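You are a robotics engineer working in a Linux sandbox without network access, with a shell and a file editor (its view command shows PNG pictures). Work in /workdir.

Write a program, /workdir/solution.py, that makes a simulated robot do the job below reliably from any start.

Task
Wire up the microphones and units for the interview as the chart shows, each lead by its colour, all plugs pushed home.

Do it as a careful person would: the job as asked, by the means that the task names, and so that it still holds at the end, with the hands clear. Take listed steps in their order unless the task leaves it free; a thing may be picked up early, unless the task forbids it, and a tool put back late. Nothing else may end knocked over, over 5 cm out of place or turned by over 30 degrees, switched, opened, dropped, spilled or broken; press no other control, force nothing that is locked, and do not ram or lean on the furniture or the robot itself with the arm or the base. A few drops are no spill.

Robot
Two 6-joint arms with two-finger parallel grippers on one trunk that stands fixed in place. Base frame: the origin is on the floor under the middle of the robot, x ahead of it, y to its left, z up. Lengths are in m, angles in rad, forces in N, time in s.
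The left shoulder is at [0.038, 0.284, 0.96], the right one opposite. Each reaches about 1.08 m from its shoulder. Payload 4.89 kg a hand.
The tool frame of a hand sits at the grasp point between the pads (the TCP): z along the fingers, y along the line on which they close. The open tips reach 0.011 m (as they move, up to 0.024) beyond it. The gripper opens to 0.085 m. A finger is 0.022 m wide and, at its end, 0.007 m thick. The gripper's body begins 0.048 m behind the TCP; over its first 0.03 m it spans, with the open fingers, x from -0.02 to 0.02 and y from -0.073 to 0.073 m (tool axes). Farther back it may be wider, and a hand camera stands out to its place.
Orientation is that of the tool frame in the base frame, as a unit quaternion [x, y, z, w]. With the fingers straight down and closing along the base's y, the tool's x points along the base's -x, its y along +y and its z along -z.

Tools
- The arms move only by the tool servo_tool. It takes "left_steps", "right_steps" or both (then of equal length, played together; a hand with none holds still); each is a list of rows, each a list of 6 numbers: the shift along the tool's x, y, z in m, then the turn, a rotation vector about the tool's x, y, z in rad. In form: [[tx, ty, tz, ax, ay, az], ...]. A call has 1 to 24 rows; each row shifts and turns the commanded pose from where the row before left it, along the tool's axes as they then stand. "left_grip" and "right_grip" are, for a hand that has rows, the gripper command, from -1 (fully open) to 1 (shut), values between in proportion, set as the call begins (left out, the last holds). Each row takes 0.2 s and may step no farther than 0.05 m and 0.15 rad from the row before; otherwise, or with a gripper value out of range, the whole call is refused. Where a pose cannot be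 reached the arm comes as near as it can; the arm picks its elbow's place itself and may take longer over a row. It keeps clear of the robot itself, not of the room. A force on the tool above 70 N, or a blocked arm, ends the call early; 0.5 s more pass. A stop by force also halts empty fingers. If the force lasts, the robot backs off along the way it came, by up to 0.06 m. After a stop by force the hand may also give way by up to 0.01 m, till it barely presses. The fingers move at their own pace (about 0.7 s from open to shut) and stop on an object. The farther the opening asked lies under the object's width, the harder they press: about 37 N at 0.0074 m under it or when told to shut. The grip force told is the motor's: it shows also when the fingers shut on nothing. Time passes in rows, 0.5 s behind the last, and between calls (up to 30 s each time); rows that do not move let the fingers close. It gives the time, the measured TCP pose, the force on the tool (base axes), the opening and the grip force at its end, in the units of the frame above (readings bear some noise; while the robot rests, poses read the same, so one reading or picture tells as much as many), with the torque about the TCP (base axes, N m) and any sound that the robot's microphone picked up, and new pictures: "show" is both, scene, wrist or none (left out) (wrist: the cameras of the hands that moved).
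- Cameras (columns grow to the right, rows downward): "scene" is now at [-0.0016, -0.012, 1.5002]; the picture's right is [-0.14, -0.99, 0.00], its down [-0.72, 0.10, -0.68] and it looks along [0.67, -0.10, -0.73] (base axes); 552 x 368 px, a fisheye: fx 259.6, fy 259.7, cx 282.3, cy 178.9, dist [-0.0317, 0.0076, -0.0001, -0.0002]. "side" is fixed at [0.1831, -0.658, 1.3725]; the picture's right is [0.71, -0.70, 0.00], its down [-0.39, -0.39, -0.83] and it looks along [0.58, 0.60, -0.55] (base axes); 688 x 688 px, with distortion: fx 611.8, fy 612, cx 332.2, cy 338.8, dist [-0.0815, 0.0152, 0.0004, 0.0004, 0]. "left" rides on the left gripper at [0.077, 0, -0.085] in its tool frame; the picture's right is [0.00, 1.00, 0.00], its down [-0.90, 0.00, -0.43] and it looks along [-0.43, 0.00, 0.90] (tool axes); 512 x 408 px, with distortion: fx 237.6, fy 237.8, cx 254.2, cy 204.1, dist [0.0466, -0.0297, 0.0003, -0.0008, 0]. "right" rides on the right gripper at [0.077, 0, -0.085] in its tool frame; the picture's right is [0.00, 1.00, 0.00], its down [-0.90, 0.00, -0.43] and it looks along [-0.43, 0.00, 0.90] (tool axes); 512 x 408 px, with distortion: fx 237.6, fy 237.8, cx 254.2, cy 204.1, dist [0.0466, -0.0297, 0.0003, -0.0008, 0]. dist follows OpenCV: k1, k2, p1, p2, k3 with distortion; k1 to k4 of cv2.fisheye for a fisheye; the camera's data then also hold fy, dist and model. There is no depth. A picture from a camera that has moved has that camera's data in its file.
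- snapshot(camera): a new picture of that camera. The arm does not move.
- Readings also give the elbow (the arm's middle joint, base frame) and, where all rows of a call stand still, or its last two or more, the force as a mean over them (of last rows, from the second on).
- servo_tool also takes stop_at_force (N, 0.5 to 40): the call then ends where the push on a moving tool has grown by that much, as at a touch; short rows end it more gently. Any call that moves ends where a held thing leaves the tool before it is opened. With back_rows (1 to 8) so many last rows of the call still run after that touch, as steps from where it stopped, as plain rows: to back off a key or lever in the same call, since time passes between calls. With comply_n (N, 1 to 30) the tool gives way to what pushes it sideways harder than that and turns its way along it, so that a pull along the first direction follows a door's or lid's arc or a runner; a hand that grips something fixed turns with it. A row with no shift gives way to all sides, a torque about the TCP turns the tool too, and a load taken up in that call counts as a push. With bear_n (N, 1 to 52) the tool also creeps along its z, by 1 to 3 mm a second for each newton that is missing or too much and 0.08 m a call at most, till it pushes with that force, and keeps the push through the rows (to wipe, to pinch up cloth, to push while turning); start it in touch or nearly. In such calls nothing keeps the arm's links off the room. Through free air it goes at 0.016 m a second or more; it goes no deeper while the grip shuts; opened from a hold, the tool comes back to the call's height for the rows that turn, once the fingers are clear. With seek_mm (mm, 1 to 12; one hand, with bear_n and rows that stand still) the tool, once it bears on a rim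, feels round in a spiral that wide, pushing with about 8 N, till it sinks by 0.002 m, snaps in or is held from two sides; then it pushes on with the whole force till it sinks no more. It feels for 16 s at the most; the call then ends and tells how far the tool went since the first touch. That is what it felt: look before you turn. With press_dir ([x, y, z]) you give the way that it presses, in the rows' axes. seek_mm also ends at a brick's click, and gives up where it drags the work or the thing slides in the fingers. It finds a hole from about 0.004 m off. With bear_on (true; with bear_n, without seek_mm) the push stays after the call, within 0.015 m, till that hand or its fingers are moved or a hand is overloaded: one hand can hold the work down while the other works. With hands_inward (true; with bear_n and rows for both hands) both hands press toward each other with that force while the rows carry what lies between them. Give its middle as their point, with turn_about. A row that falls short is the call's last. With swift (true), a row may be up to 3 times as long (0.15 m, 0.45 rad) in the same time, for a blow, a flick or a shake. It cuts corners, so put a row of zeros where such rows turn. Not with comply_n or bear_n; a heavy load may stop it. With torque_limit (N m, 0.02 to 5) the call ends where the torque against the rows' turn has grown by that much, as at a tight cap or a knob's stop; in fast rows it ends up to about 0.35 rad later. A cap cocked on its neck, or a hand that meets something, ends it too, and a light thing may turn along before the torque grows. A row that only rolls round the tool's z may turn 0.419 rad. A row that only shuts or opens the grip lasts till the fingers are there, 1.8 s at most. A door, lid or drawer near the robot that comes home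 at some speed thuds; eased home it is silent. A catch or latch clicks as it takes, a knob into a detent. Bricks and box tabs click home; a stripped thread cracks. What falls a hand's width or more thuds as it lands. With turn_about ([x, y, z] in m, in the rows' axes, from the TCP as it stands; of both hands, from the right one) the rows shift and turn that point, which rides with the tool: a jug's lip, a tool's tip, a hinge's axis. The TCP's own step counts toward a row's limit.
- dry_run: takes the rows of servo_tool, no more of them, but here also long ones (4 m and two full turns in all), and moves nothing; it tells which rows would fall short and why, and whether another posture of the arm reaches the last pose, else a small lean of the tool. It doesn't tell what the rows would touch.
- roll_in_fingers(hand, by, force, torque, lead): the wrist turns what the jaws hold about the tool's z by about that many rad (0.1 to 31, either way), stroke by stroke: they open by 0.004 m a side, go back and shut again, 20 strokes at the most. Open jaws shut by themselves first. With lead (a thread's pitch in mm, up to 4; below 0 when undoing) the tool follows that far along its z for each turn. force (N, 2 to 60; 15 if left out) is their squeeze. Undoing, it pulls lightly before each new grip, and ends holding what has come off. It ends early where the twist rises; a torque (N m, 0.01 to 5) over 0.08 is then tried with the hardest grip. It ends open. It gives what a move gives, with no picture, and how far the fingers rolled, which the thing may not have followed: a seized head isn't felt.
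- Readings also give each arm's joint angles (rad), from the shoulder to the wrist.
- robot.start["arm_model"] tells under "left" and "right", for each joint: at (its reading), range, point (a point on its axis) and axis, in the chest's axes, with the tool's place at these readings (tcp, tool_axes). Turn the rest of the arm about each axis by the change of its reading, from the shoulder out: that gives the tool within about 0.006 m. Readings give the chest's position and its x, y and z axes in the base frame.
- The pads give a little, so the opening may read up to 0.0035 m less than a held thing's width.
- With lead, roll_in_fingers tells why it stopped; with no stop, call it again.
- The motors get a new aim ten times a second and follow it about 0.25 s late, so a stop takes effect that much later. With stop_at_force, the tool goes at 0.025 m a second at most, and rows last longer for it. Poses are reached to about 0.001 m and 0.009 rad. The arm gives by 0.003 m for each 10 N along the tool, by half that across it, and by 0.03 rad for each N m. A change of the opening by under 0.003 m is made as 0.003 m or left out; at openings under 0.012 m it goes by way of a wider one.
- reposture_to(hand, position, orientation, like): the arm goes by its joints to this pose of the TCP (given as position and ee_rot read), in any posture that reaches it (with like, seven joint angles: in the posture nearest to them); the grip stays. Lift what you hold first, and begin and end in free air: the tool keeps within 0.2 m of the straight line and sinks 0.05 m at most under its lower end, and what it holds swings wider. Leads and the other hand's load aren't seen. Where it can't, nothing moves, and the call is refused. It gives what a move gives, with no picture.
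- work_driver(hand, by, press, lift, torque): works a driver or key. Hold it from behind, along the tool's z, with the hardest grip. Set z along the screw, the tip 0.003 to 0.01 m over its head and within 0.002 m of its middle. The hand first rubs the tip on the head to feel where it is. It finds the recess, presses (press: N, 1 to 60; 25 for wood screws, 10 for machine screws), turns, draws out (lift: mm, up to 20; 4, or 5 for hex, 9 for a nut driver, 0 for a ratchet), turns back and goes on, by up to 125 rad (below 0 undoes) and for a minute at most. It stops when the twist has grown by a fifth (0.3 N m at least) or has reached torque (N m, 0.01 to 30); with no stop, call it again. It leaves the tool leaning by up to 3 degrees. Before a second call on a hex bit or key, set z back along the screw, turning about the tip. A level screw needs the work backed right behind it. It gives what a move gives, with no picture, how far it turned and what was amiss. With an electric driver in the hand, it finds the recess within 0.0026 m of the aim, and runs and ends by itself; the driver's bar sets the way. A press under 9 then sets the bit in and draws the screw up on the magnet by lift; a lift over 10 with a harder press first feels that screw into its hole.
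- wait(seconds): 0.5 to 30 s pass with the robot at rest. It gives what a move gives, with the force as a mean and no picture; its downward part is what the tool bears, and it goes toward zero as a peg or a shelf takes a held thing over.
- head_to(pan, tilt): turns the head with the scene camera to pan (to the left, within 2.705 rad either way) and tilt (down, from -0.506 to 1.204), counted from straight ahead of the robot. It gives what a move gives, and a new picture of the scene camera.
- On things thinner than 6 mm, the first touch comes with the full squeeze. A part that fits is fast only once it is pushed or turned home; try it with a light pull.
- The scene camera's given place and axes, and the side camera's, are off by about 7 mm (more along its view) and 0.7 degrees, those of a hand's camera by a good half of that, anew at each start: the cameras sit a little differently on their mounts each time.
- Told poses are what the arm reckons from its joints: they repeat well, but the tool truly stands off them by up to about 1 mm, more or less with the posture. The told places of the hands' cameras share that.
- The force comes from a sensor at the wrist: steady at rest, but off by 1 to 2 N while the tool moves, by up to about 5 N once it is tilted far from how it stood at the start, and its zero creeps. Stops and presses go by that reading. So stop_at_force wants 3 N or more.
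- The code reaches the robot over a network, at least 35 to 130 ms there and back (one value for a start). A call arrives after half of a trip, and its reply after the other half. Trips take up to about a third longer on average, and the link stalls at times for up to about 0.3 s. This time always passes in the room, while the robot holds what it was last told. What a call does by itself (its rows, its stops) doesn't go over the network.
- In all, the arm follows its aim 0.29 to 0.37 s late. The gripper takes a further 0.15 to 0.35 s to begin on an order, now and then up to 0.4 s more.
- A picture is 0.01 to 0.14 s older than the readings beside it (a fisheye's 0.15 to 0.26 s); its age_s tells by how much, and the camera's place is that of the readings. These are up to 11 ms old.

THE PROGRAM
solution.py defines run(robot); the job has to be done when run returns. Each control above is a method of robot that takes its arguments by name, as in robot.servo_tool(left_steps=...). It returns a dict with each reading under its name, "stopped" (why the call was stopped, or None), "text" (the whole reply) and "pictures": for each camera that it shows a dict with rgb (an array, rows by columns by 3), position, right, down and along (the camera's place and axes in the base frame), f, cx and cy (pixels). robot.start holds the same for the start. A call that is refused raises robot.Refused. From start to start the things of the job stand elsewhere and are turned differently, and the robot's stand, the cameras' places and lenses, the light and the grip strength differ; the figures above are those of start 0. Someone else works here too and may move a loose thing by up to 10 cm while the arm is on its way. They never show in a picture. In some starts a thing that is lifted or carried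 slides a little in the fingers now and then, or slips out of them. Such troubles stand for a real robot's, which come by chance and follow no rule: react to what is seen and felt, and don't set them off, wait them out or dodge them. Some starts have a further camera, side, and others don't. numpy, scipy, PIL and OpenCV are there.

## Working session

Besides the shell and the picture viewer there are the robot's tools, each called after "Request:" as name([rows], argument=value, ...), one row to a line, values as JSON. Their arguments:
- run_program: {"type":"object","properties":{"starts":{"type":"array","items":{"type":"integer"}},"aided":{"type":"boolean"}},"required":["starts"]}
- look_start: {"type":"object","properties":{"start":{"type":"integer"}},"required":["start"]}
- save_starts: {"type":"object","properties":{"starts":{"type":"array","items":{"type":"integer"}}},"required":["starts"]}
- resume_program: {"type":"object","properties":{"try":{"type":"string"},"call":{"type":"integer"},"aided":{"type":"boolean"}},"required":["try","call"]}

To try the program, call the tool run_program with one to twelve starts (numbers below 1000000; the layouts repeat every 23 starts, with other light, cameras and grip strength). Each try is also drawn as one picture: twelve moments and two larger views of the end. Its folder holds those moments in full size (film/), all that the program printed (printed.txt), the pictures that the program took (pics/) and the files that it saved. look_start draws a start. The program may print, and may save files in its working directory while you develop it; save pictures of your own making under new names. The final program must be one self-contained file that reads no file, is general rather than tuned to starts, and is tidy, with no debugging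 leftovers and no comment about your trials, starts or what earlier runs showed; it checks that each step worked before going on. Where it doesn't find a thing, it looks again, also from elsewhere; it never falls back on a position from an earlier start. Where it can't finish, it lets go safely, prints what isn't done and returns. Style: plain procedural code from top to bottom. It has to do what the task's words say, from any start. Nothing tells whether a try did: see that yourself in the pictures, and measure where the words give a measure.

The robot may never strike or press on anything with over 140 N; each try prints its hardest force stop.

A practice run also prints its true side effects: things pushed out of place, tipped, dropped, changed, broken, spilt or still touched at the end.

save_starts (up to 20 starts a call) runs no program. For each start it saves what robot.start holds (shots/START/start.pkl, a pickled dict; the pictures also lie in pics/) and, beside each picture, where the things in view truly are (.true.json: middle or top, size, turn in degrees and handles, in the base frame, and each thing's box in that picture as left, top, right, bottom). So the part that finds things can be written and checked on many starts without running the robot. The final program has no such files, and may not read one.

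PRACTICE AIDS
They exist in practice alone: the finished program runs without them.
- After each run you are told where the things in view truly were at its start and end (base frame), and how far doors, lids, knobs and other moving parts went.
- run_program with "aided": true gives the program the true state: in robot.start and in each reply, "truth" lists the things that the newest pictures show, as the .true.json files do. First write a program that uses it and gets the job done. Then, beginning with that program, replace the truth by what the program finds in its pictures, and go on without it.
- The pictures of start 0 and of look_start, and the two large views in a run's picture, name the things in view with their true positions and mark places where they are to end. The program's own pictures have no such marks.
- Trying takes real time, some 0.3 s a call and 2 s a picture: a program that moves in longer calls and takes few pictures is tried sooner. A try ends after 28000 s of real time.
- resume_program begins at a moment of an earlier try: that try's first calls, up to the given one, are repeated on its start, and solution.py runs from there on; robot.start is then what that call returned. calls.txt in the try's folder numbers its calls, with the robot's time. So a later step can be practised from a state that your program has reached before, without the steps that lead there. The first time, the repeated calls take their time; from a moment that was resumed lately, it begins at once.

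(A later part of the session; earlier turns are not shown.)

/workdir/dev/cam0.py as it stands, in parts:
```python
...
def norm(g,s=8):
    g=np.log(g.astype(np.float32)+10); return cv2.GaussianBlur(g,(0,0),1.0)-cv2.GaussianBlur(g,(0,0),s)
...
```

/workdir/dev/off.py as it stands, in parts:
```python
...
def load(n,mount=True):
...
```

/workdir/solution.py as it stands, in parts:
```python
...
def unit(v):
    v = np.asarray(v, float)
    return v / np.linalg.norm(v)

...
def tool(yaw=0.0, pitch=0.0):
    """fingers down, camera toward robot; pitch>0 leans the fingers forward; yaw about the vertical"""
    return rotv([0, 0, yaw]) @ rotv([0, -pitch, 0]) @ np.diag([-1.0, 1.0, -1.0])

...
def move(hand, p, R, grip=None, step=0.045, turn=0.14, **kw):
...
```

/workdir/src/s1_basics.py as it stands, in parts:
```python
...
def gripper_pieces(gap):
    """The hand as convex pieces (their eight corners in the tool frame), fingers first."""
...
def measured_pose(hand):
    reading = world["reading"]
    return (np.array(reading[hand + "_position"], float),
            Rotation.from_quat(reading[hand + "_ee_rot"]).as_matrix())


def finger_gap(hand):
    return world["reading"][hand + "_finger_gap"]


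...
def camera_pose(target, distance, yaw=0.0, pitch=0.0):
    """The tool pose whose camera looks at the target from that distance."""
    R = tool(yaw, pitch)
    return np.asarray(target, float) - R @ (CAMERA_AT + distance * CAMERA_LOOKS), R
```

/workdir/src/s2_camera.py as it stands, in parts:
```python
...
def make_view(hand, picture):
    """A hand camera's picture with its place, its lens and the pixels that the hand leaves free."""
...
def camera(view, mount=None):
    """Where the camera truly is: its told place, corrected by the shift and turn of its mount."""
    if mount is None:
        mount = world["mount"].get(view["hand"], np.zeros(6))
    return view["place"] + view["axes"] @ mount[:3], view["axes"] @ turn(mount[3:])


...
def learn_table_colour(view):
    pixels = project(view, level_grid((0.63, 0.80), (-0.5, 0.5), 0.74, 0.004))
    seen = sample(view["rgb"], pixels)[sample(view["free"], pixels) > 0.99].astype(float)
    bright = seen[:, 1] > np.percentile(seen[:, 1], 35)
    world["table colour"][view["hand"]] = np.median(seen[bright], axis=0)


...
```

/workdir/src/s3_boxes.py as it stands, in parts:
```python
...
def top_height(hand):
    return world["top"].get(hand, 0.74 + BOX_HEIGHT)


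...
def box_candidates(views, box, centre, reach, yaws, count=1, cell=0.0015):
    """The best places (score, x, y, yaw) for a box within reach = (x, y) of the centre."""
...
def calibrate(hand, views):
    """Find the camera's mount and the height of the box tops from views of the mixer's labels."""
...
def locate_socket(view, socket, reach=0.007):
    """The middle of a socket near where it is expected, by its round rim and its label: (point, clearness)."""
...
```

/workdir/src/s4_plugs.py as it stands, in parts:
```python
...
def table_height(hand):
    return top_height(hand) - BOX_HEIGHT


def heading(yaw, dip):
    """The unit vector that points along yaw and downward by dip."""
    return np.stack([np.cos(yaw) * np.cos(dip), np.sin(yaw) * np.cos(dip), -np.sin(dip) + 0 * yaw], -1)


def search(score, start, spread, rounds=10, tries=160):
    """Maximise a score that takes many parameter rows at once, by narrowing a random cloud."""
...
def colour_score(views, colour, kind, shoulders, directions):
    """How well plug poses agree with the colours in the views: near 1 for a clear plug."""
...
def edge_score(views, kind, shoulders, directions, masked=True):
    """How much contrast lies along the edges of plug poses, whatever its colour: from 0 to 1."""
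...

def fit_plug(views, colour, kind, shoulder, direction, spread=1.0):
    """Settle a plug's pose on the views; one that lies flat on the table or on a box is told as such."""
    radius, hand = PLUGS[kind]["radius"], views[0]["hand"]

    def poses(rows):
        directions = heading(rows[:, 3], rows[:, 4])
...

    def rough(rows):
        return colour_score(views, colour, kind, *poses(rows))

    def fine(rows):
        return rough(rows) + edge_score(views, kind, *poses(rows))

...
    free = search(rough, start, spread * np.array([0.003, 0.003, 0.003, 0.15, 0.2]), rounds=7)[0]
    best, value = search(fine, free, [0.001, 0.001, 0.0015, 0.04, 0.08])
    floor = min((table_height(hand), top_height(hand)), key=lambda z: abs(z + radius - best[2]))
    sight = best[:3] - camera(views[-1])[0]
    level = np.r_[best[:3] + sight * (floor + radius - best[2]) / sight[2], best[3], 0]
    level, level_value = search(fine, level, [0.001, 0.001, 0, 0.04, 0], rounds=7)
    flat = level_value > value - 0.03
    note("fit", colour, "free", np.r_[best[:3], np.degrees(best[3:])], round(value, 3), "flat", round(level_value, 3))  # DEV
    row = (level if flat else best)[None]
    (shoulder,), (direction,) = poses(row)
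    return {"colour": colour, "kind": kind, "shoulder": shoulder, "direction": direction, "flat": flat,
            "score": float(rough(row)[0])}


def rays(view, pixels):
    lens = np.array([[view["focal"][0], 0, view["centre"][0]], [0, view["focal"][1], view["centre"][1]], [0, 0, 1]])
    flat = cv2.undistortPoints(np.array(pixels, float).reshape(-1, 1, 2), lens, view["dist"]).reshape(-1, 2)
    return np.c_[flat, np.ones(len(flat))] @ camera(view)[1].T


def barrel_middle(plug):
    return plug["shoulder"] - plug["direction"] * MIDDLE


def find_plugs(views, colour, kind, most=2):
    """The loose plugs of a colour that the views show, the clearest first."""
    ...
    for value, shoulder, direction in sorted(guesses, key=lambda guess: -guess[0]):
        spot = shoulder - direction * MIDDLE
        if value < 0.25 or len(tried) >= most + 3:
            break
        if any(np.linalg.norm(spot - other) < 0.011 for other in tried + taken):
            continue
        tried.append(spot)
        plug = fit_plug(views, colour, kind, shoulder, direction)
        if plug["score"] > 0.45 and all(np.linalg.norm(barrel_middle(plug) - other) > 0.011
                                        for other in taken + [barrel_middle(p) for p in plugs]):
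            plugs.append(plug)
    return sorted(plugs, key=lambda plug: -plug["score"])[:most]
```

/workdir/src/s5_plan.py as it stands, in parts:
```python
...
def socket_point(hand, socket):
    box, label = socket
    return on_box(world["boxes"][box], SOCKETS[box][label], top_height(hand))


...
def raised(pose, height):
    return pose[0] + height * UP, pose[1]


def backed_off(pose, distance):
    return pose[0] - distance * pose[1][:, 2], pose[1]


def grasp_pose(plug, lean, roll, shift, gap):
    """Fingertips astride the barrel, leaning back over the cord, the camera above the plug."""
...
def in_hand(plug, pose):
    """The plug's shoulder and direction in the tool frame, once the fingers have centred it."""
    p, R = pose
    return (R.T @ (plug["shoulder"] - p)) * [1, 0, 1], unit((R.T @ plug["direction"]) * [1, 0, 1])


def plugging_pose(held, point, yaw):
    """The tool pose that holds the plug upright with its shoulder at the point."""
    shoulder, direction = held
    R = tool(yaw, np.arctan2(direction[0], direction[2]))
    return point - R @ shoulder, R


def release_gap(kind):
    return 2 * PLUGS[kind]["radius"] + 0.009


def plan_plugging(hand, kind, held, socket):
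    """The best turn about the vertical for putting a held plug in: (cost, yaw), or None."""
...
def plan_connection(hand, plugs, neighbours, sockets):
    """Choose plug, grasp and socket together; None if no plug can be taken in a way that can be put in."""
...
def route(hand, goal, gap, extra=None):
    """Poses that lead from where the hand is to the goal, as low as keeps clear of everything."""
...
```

```bash
cd /workdir; cat > src/s6_job.py <<'E'

# ---------------------------------------------------------------- looking round

def look(hand, pose, gap=None, extra=None):
    """Go to the pose and take a picture there."""
    width = max(finger_gap(hand), gap or 0)
    poses = route(hand, pose, width, extra) if "mixer" in world["boxes"] else [pose]
    reply = move(hand, poses, gap, picture=True)
    if hand not in reply.get("pictures", {}):
        reply = move(hand, [], picture=True)
    return make_view(hand, reply["pictures"][hand])


def park(hand):
    pose = np.array([0.58, world["boxes"]["mixer"][1] + 0.42 * SIDE[hand], 1.05]), tool()
    if np.linalg.norm(world["aim"][hand][0] - pose[0]) > 0.01:
        move(hand, route(hand, pose, WIDE_OPEN), WIDE_OPEN)


def sharpen_box(views, box, place):
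    return box_candidates(views, box, np.array(place), (0.012, 0.012),
                          place[2] + np.radians(np.arange(-6, 6.1, 1.0)), cell=0.001)[0]


def find_mixer():
    views = []
    for x, y, z in ((0.76, 0.25, 1.02), (0.80, 0.16, 1.04), (0.68, 0.18, 1.08)):
        for hand in SIDE:
            views.append(look(hand, (np.array([x, y * SIDE[hand] - 0.02, z]), tool()), WIDE_OPEN))
            if hand not in world["table colour"]:
                learn_table_colour(views[-1])
        score, *place = box_candidates(views, "mixer", np.array([0.85, -0.02]), (0.17, 0.25),
                                       np.radians(np.arange(-35, 36, 2.5)), cell=0.002)[0]
        note("mixer", score, place)  # DEV
        if score > 0.74:
            world["boxes"]["mixer"] = place
            return True
    return False


def calibrate_hand(hand):
    park(OTHER[hand])
    s = SIDE[hand]
    for _ in range(3):
        x, y, _ = world["boxes"]["mixer"]
        target = np.array([x, y, top_height(hand)])
        views = [look(hand, camera_pose(target, 0.23, 0, 0.12))]
        score, *place = box_candidates(views, "mixer", target, (0.12, 0.12), np.radians(np.arange(-35, 36, 2.5)), cell=0.002)[0]
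        world["boxes"]["mixer"] = sharpen_box(views, "mixer", place)[1:]
        target[:2] = world["boxes"]["mixer"][:2]
        for distance, yaw, pitch in ((0.2, -0.8 * s, 0.15), (0.16, -0.3 * s, 0.6), (0.2, 0.7 * s, 0.3), (0.15, 0.1 * s, 0.25)):
            views.append(look(hand, camera_pose(target + [0.01, 0, 0], distance, yaw, pitch)))
        if calibrate(hand, views):
            world["boxes"]["mixer"] = sharpen_box(views[:2], "mixer", world["boxes"]["mixer"])[1:]
            return True
    return False


def find_boxes(hand):
    """Find the microphones (left hand) or the units (right hand) beside the mixer."""
    x, y, _ = world["boxes"]["mixer"]
    centre = np.array([x + 0.08, y + 0.33 * SIDE[hand], top_height(hand)])
    yaws, views = np.radians(np.arange(-48, 49, 6)), []
    for shift, distance, pitch in ((0.07, 0.30, 0.15), (-0.07, 0.30, 0.15), (0, 0.36, 0.05), (0.13, 0.28, 0.3)):
        views.append(look(hand, camera_pose(centre + [0, shift * SIDE[hand], 0], distance, 0, pitch), WIDE_OPEN))
        if len(views) < 2:
            continue
        if hand == "left":
            found = box_candidates(views, "host", centre, (0.18, 0.19), yaws, count=3)
            found = dict(zip(MICROPHONES, sorted(found, key=lambda f: f[2])))
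        else:
            found = {box: box_candidates(views, box, centre, (0.18, 0.19), yaws)[0] for box in UNITS}
        note("boxes", {k: np.round(v, 3) for k, v in found.items()})  # DEV
        if min(f[0] for f in found.values()) > 0.86:
            for box, f in found.items():
                world["boxes"][box] = sharpen_box(views, box, f[1:])[1:]
            return True
    return False


def look_for_plugs(hand, colour, kind, wanted):
    """Two views from above where the lead was last seen, then all along the table: the plugs and the views."""
    x, y, _ = world["boxes"]["mixer"]
    spots = [np.array([x - 0.09, y + d * SIDE[hand], 0]) for d in ((0.0, 0.22, 0.42) if colour == "purple" else (0.22, 0.42, 0.0))]
    if colour in world["last seen"]:
        spots.insert(0, world["last seen"][colour])
    best = [], []
    for spot in spots:
        target = np.array([min(spot[0] + 0.02, 0.88), spot[1], table_height(hand)])
        views = [look(hand, camera_pose(target, 0.30, 0, pitch), WIDE_OPEN) for pitch in (0.15, -0.15)]
        plugs = find_plugs(views, colour, kind, wanted)
        if len(plugs) == wanted:
            return plugs, views
        if len(plugs) > len(best[0]):
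            best = plugs, views
    return best


# ---------------------------------------------------------------- handling a plug

def force_up(hand):
    return world["reading"][hand + "_force"][2]


def holds(hand, kind):
    return abs(finger_gap(hand) - 2 * PLUGS[kind]["radius"]) < 0.002


def lowest_corner(pose, gap):
    p, R = pose
    pieces = gripper_pieces(gap)
    return (p + np.r_[pieces[0], pieces[5]] @ R.T)[:, 2].min()


def take_plug(hand, plug, way):
    """Look once more from close by, feel for the table and grip: the plug in the tool frame, or None."""
    colour, kind, gap = plug["colour"], plug["kind"], way[-1]
    view = look(hand, raised(grasp_pose(plug, *way), 0.055), gap + 0.02)
    views = [view]
    if not plug["flat"]:
        p, R = world["aim"][hand]
        views.append(look(hand, (p + 0.02 * UP + 0.03 * R[:, 1] * np.sign(-R[0, 1]), R)))
    seen = fit_plug(views, colour, kind, plug["shoulder"], plug["direction"], plug["flat"])
    note("close look", np.round((seen["shoulder"] - plug["shoulder"]) * 1000, 1), np.round(seen["direction"] - plug["direction"], 3), seen["score"], seen["flat"])  # DEV
    if seen["score"] < 0.6 or np.linalg.norm(barrel_middle(seen) - barrel_middle(plug)) > 0.008:
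        return None
    pose = grasp_pose(seen, *way)
    move(hand, [raised(pose, 0.055), raised(pose, 0.02)], gap, step=0.018)
    if seen["flat"]:
        move(hand, [raised(pose, -0.0045)], step=0.008, rest=1)
        error = lowest_corner(measured_pose(hand), gap) - (seen["shoulder"][2] - PLUGS[kind]["radius"])
        note("touch", round(error * 1000, 1), world["reading"][hand + "_force"])  # DEV
        if error > 0.003:
            move(hand, [raised(pose, 0.06)])
            return None
        seen["shoulder"] = seen["shoulder"] + error * UP
        pose = raised(pose, error)
    move(hand, [pose], step=0.008, rest=1)
    held = in_hand(seen, measured_pose(hand))
    move(hand, [], 0.0, rest=1)
    move(hand, [], picture=True)  # DEV
    note("grip", finger_gap(hand), world["reading"][hand + "_force"], held)  # DEV
    if not holds(hand, kind):
        move(hand, [], gap, rest=1)
        move(hand, [raised(pose, 0.06)])
        return None
    world["laid"] = pose
    move(hand, [raised(pose, 0.05)], step=0.02)
    return held


def held_points(kind, held):
    shoulder, direction = held
    return shoulder + np.outer(np.linspace(-0.02, PLUGS[kind]["nose"], 5), direction)


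def tip_depth(hand, kind, held):
    p, R = measured_pose(hand)
    return top_height(hand) - (p + R @ (held[0] + held[1] * PLUGS[kind]["nose"]))[2]


def put_in(hand, colour, kind, held, socket):
    """Carry the plug over the socket, find the hole and push till it snaps home."""
    nose = PLUGS[kind]["nose"]
    plan = plan_plugging(hand, kind, held, socket)
    if plan is None:
        return False
    yaw = plan[1]
    point = socket_point(hand, socket)
    view = look(hand, plugging_pose(held, point + (nose + 0.028) * UP, yaw), extra=held_points(kind, held))
    if not holds(hand, kind):
        return False
    found, clearness = locate_socket(view, socket)
    note("socket", socket, "yaw", round(np.degrees(yaw)), None if found is None else np.round((found - point) * 1000, 1), round(clearness, 2))  # DEV
    if clearness < 0.4:
        return False
    p, R = measured_pose(hand)
    aimed, aimed_R = world["aim"][hand]
    point = found + ((aimed + aimed_R @ held[0]) - (p + R @ held[0])) * [1, 1, 0]
    ahead, aside = heading(yaw, 0.0), heading(yaw + np.pi / 2, 0.0)
    for forward, sideways in ((0, 0), (2.2, 0), (-2.2, 0), (0, 2.2), (0, -2.2), (4.4, 0), (-4.4, 0)):
        home = plugging_pose(held, point + (forward * ahead + sideways * aside) / 1000, yaw)
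        move(hand, [raised(home, nose + 0.004)], step=0.012)
        move(hand, [raised(home, nose - 0.008)], step=0.003, rest=1)
        note("try", forward, sideways, "depth", round(tip_depth(hand, kind, held) * 1000, 1), world["reading"][hand + "_force"])  # DEV
        if tip_depth(hand, kind, held) > 0.003:
            break
        move(hand, [raised(home, nose + 0.004)], step=0.012)
    else:
        move(hand, [raised(home, nose + 0.03)])
        return False
    snapped = False
    for beyond in np.arange(0.004, 0.046, 0.007):
        reply = move(hand, [raised(home, -beyond)], step=0.004, rest=1)
        snapped = "snap" in reply["text"]
        p, R = measured_pose(hand)  # DEV
        note("push", round(beyond * 1000), "off", np.round((p + R @ held[0] - found) * 1000, 1), np.round(np.degrees(Rotation.from_matrix(R @ home[1].T).as_rotvec()), 1), reply[hand + "_force"], reply[hand + "_torque"], snapped)  # DEV
        if snapped or reply["stopped"] or force_up(hand) > 52:
            break
    home = raised(home, nose - tip_depth(hand, kind, held) - 0.001)
    move(hand, [home], step=0.01, rest=2)
    p, R = measured_pose(hand)  # DEV
    note("seated", "off", np.round((p + R @ held[0] - found) * 1000, 1), world["reading"][hand + "_force"])  # DEV
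    if not snapped:
        move(hand, [raised(home, nose + 0.03)], step=0.01)
        return False
    move(hand, [], release_gap(kind), rest=1)
    move(hand, [backed_off(home, 0.06)], step=0.02, picture=True)
    world["seated"][socket] = {"colour": colour, "kind": kind, "shoulder": found, "direction": -UP}
    return True


def lay_down(hand, kind):
    """Put the plug back where it was taken and let go."""
    pose = world["laid"]
    if finger_gap(hand) > 0.003:
        move(hand, route(hand, raised(pose, 0.05), finger_gap(hand)))
        move(hand, [raised(pose, 0.002)], step=0.012)
        move(hand, [], release_gap(kind), rest=1)
        move(hand, [raised(pose, 0.06)])


def connect(colour, kind, hand, sockets):
    """Put both plugs of one lead in."""
    for _ in range(6):
        empty = [socket for socket in sockets if socket not in world["seated"]]
        if not empty:
            break
        note("---", colour, empty)  # DEV
        plugs, views = look_for_plugs(hand, colour, kind, len(empty))
        if not plugs:
            break
        world["last seen"][colour] = np.mean([barrel_middle(plug) for plug in plugs], 0)
        neighbours = [plug for other, its_kind, its_hand, its_sockets in CHART
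                      if other != colour and its_hand == hand and not all(s in world["seated"] for s in its_sockets)
                      for plug in find_plugs(views, other, its_kind)]
        plan = plan_connection(hand, plugs, neighbours, empty)
        note("plugs", [(np.round(p["shoulder"], 3), np.round(p["direction"], 2), p["flat"], round(p["score"], 2)) for p in plugs])  # DEV
        if plan is None:
            note("no plan")  # DEV
            break
        note("plan", np.round(plan["plug"]["shoulder"], 3), plan["socket"], np.round(np.degrees(plan["way"][:2])), plan["way"][2:], round(plan["cost"], 2))  # DEV
        held = take_plug(hand, plan["plug"], plan["way"])
        if held is not None and not put_in(hand, colour, kind, held, plan["socket"]):
            lay_down(hand, kind)


def run(robot):
    world.clear()
    world.update({"robot": robot, "reading": robot.start, "random": np.random.default_rng(0), "mount": {}, "top": {},
                  "table colour": {}, "boxes": {}, "seated": {}, "last seen": {}})
    world["aim"] = {hand: measured_pose(hand) for hand in SIDE}
    if not find_mixer():
        print("Not done: the mixer was not found, so nothing is wired.")
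        return
    for hand in SIDE:
        if calibrate_hand(hand) and find_boxes(hand):
            for colour, kind, its_hand, sockets in CHART:
                if its_hand == hand:
                    connect(colour, kind, hand, sockets)
        park(hand)
    for colour, _, _, sockets in CHART:
        for box, label in sockets:
            if (box, label) not in world["seated"]:
                print(f"Not done: the {colour} lead is not in {box} {label}.")
E
python3 - <<'E'
s=open('/workdir/src/s4_plugs.py').read()
a=s.index('def fit_plug(');b=s.index('def rays(')
s=s[:a]+'''def fit_plug(views, colour, kind, shoulder, direction, lies_flat=False):
    """Settle a plug's pose on the views; one that lies flat on the table or on a box is told as such."""
    radius, hand = PLUGS[kind]["radius"], views[0]["hand"]

    def poses(rows):
        directions = heading(rows[:, 3], rows[:, 4])
        return rows[:, :3] + MIDDLE * directions, directions

    def rough(rows):
        return colour_score(views, colour, kind, *poses(rows))

    def fine(rows):
        return rough(rows) + edge_score(views, kind, *poses(rows))

    start = np.r_[shoulder - MIDDLE * direction, np.arctan2(direction[1], direction[0]), -np.arcsin(direction[2])]
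    spread = np.array([0.003, 0.003, 0.003, 0.15, 0.2]) * ([1, 1, 0, 1, 0] if lies_flat else 1)
    best = search(rough, start, spread, rounds=7)[0]
    best, value = search(fine, best, spread * 0.4)
    floor = min((table_height(hand), top_height(hand)), key=lambda z: abs(z + radius - best[2]))
    sight = best[:3] - camera(views[-1])[0]
    level = np.r_[best[:3] + sight * (floor + radius - best[2]) / sight[2], best[3], 0]
    level, level_value = search(fine, level, [0.001, 0.001, 0, 0.04, 0], rounds=7)
    flat = lies_flat or level_value > value - 0.05
    row = (level if flat else best)[None]
    (shoulder,), (direction,) = poses(row)
    return {"colour": colour, "kind": kind, "shoulder": shoulder, "direction": direction, "flat": flat,
            "score": float(rough(row)[0])}


'''+s[b:]
a=s.index('''        if plug["score"] > 0.45''')
s=s[:a]+'''        if plug["score"] > 0.62 and all(np.linalg.norm(barrel_middle(plug) - other) > 0.011 for other in taken):
            plugs.append(plug)
    distinct = []
    for plug in sorted(plugs, key=lambda plug: -plug["score"] - 0.03 * plug["flat"]):
        sights = [unit([barrel_middle(p) - camera(view)[0] for p in [plug] + distinct]) for view in views]
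        if all(np.linalg.norm(sight[1:] - sight[0], axis=-1).min(initial=1) > 3 * radius for sight in sights):
            distinct.append(plug)
    return distinct[:most]

'''
open('/workdir/src/s4_plugs.py','w').write(s)
E
cat > dev/dbg.py <<'E'


# ---- practice-only logging ----
import pickle as _pk, time as _tm
np.set_printoptions(precision=4, suppress=True, linewidth=250, legacy="1.25")
_LOG = []
def note(*a):
    print('[%d %.0fs]' % (len(_LOG) - 1, world['reading']['time']), *a)
def _strip(r):
    r = dict(r); r['pictures'] = {k: {a: b for a, b in v.items() if a != 'rgb'} for k, v in r.get('pictures', {}).items()}
    return r
class _Proxy:
    def __init__(self, robot):
        self._r = robot; self.start = robot.start; self.Refused = robot.Refused
        _LOG.append(('start', {}, _strip(robot.start)))
    def __getattr__(self, name):
        def f(**kw):
            r = getattr(self._r, name)(**kw)
            _LOG.append((name, dict(kw), _strip(r)))
            if r.get('stopped'): note('STOPPED', r['stopped'][:150])
            for l in r.get('text', '').split('\n'):
                if l.startswith('heard') and l != 'heard: snap': note(l)
            return r
        return f
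_run = run
def run(robot):
    try:
        _run(_Proxy(robot))
    finally:
        print('CPU', _tm.process_time(), 'END', world['reading']['time'], 'seated', len(world['seated']))
        if not globals().get('REPLAY'):
            _pk.dump(_LOG, open('log.pkl', 'wb'))
E
cat > dev/build.py <<'E'
import glob,sys,re
s=''.join(open(f).read() for f in sorted(glob.glob('/workdir/src/s[0-9]*.py')))
if sys.argv[1:]==['final']:
    s=''.join(l for l in s.splitlines(True) if not l.rstrip().endswith('# DEV'))
else:
    s+=open('/workdir/dev/dbg.py').read()
    for f in sys.argv[1:]: s+=open(f).read()
open('/workdir/solution.py','w').write(s)
compile(s,'solution.py','exec'); print(len(s.splitlines()),'lines')
E
python3 dev/build.py; cat > dev/t12.py <<'E'
exec(open('/workdir/dev/off.py').read())
for n in [1,16,20,22]:
    L,V=load(n)
    mx=world['boxes']['mixer']; yaws=np.radians(np.arange(-42,43,6))
    vl=[V[i] for i in (0,2,4)];vr=[V[i] for i in (1,3,5)]
    c=box_candidates(vl,'host',np.array([0.92,mx[1]+0.33]),(0.16,0.19),yaws,3)
    for b,k in zip(MICROPHONES,sorted(c,key=lambda f:f[2])): world['boxes'][b]=k[1:]
    for b in UNITS[:2]: world['boxes'][b]=box_candidates(vr,b,np.array([0.92,mx[1]-0.33]),(0.16,0.19),yaws,1)[0][1:]
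    vs={'left':[V[i] for i in (2,4)],'right':[V[i] for i in (3,5)]}
    P={c:find_plugs(vs[h],c,k) for c,k,h,_ in CHART[:5]}
    for c,k,h,socks in CHART[:5]:
        nb=[p for o in P if o!=c for p in P[o]]
        for p in P[c]:
            t=time.time(); plan=plan_connection(h,[p],nb+[q for q in P[c] if q is not p],socks)
            t1=time.time()-t
            if plan:
                world['aim']={h:raised(grasp_pose(p,*plan['way']),0.05)}
                held=in_hand(p,grasp_pose(p,*plan['way']))
                r=route(h,plugging_pose(held,socket_point(h,plan['socket'])+0.05*UP,0),0.02,held_points(k,held))
            print(n,c,p['shoulder'],p['flat'],plan and (plan['socket'],np.round(np.degrees(plan['way'][:2])),plan['way'][2:],round(plan['cost'],2),[round(x[0][2],3) for x in r]),round(t1,1),round(time.time()-t-t1,1))
E
python3 dev/t12.py | sed 's/np.float64//g'
```

```text
1119 lines
1 red [0.825 0.197 0.749] True (('host', 'OUT'), array([52., 13.]), [0, 0.029400000000000003], (1.98), [(0.87), (0.87), (0.869)]) 0.5 0.1
1 red [0.787 0.199 0.749] True (('host', 'OUT'), array([45.,  0.]), [0, 0.029400000000000003], (0.32), [(0.868)]) 0.7 0.0
1 yellow [0.717 0.181 0.749] True (('guest 1', 'OUT'), array([45.,  0.]), [0, 0.029400000000000003], (0.45), [(0.868)]) 0.7 0.0
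1 yellow [0.752 0.181 0.749] True (('guest 1', 'OUT'), array([45.,  0.]), [0, 0.029400000000000003], (0.45), [(0.868)]) 0.7 0.0
1 green [0.672 0.229 0.749] True (('guest 2', 'OUT'), array([45.,  0.]), [0.002, 0.029400000000000003], (0.66), [(0.868)]) 0.7 0.0
1 green [0.642 0.233 0.749] True (('guest 2', 'OUT'), array([45.,  0.]), [-0.002, 0.029400000000000003], (0.66), [(0.868)]) 0.7 0.0
1 blue [ 0.804 -0.201  0.747] True (('mixer', 'PHONES'), array([31.,  0.]), [0, 0.0238], (0.96), [(0.9), (0.9), (0.865)]) 0.5 0.1
1 blue [ 0.837 -0.199  0.747] True (('mixer', 'PHONES'), array([31., -7.]), [0, 0.0238], (1.76), [(0.87), (0.87), (0.865)]) 0.3 0.1
1 white [ 0.752 -0.226  0.747] True (('mixer', 'MAIN'), array([45.,  0.]), [0, 0.0238], (0.35), [(0.9), (0.9), (0.869)]) 0.6 0.1
1 white [ 0.714 -0.225  0.747] True (('mixer', 'MAIN'), array([45.,  0.]), [0, 0.0238], (0.35), [(0.9), (0.9), (0.869)]) 0.6 0.1
16 red [0.824 0.13  0.748] True (('host', 'OUT'), array([31., 13.]), [0, 0.029400000000000003], (1.61), [(0.87), (0.87), (0.863)]) 0.7 0.1
16 red [0.785 0.129 0.748] True (('host', 'OUT'), array([45.,  0.]), [0, 0.029400000000000003], (0.47), [(0.867)]) 0.7 0.0
16 yellow [0.718 0.13  0.748] True (('guest 1', 'OUT'), array([45.,  0.]), [0, 0.029400000000000003], (0.46), [(0.867)]) 0.7 0.0
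16 yellow [0.752 0.13  0.748] True (('guest 1', 'OUT'), array([45.,  0.]), [0, 0.029400000000000003], (0.47), [(0.867)]) 0.7 0.0
16 green [0.633 0.137 0.748] True (('guest 2', 'OUT'), array([45.,  0.]), [-0.002, 0.029400000000000003], (0.83), [(0.867)]) 0.7 0.0
16 green [0.662 0.136 0.748] True (('guest 2', 'OUT'), array([45.,  0.]), [0.002, 0.029400000000000003], (0.84), [(0.867)]) 0.7 0.0
16 blue [ 0.833 -0.249  0.748] True None 0.2 0.0
16 blue [ 0.803 -0.266  0.748] True (('mixer', 'PHONES'), array([31.,  0.]), [0, 0.0238], (0.92), [(0.9), (0.9), (0.866)]) 0.4 0.1
16 white [ 0.76  -0.245  0.748] True (('mixer', 'MAIN'), array([45.,  0.]), [0, 0.0238], (0.35), [(0.9), (0.9), (0.87)]) 0.6 0.1
16 white [ 0.725 -0.244  0.748] True (('mixer', 'MAIN'), array([45.,  0.]), [0, 0.0238], (0.35), [(0.9), (0.9), (0.87)]) 0.6 0.1
20 red [0.824 0.081 0.75 ] True (('host', 'OUT'), array([45., 13.]), [-0.002, 0.029400000000000003], (1.4), [(0.87), (0.87), (0.869)]) 0.7 0.1
20 red [0.785 0.081 0.75 ] True (('host', 'OUT'), array([45.,  0.]), [0, 0.029400000000000003], (0.47), [(0.869)]) 0.7 0.0
20 yellow [0.717 0.081 0.75 ] True (('guest 1', 'OUT'), array([45.,  0.]), [0, 0.029400000000000003], (0.44), [(0.843), (0.869)]) 0.7 0.1
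20 yellow [0.752 0.08  0.75 ] True (('guest 1', 'OUT'), array([45.,  0.]), [0, 0.029400000000000003], (0.47), [(0.843), (0.869)]) 0.7 0.1
20 green [0.664 0.08  0.75 ] True (('guest 2', 'OUT'), array([45.,  0.]), [0.002, 0.029400000000000003], (0.67), [(0.869)]) 0.7 0.0
20 green [0.633 0.078 0.75 ] True (('guest 2', 'OUT'), array([45.,  0.]), [-0.002, 0.029400000000000003], (0.67), [(0.869)]) 0.7 0.0
20 blue [ 0.845 -0.293  0.75 ] False None 0.2 0.0
20 blue [ 0.81  -0.281  0.748] True (('mixer', 'PHONES'), array([45., -7.]), [0.002, 0.0238], (0.82), [(0.9), (0.9), (0.869)]) 0.5 0.1
20 white [ 0.72  -0.298  0.748] True (('mixer', 'MAIN'), array([45.,  0.]), [0, 0.0238], (0.35), [(0.9), (0.9), (0.869)]) 0.6 0.1
20 white [ 0.754 -0.291  0.748] True (('mixer', 'MAIN'), array([45.,  0.]), [0, 0.0238], (0.35), [(0.9), (0.9), (0.869)]) 0.6 0.1
22 red [0.786 0.104 0.749] True (('host', 'OUT'), array([45.,  0.]), [0, 0.029400000000000003], (0.32), [(0.868)]) 0.7 0.0
22 red [0.825 0.102 0.749] True (('host', 'OUT'), array([45.,  7.]), [-0.002, 0.029400000000000003], (0.97), [(0.87), (0.87), (0.868)]) 0.7 0.1
22 yellow [0.717 0.08  0.749] True (('guest 1', 'OUT'), array([45.,  0.]), [0, 0.029400000000000003], (0.44), [(0.868)]) 0.7 0.0
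22 yellow [0.751 0.08  0.749] True (('guest 1', 'OUT'), array([45.,  0.]), [0, 0.029400000000000003], (0.44), [(0.842), (0.868)]) 0.7 0.1
22 green [0.674 0.079 0.749] True (('guest 2', 'OUT'), array([45.,  0.]), [0.002, 0.029400000000000003], (0.64), [(0.868)]) 0.7 0.0
22 green [0.644 0.078 0.749] True (('guest 2', 'OUT'), array([45.,  0.]), [-0.002, 0.029400000000000003], (0.64), [(0.868)]) 0.7 0.0
22 blue [ 0.786 -0.278  0.748] True (('mixer', 'PHONES'), array([45.,  0.]), [-0.002, 0.0238], (0.63), [(0.9), (0.9), (0.869)]) 0.6 0.1
22 blue [ 0.821 -0.277  0.748] True (('mixer', 'PHONES'), array([38.,  0.]), [0, 0.0238], (0.66), [(0.87), (0.87), (0.867)]) 0.5 0.1
22 white [ 0.734 -0.277  0.748] True (('mixer', 'MAIN'), array([45.,  0.]), [0, 0.0238], (1.61), [(0.9), (0.9), (0.869)]) 0.6 0.1
22 white [ 0.76  -0.278  0.752] False (('mixer', 'MAIN'), array([45.,  0.]), [0.002, 0.0238], (1.67), [(0.9), (0.9), (0.869)]) 0.6 0.1
```

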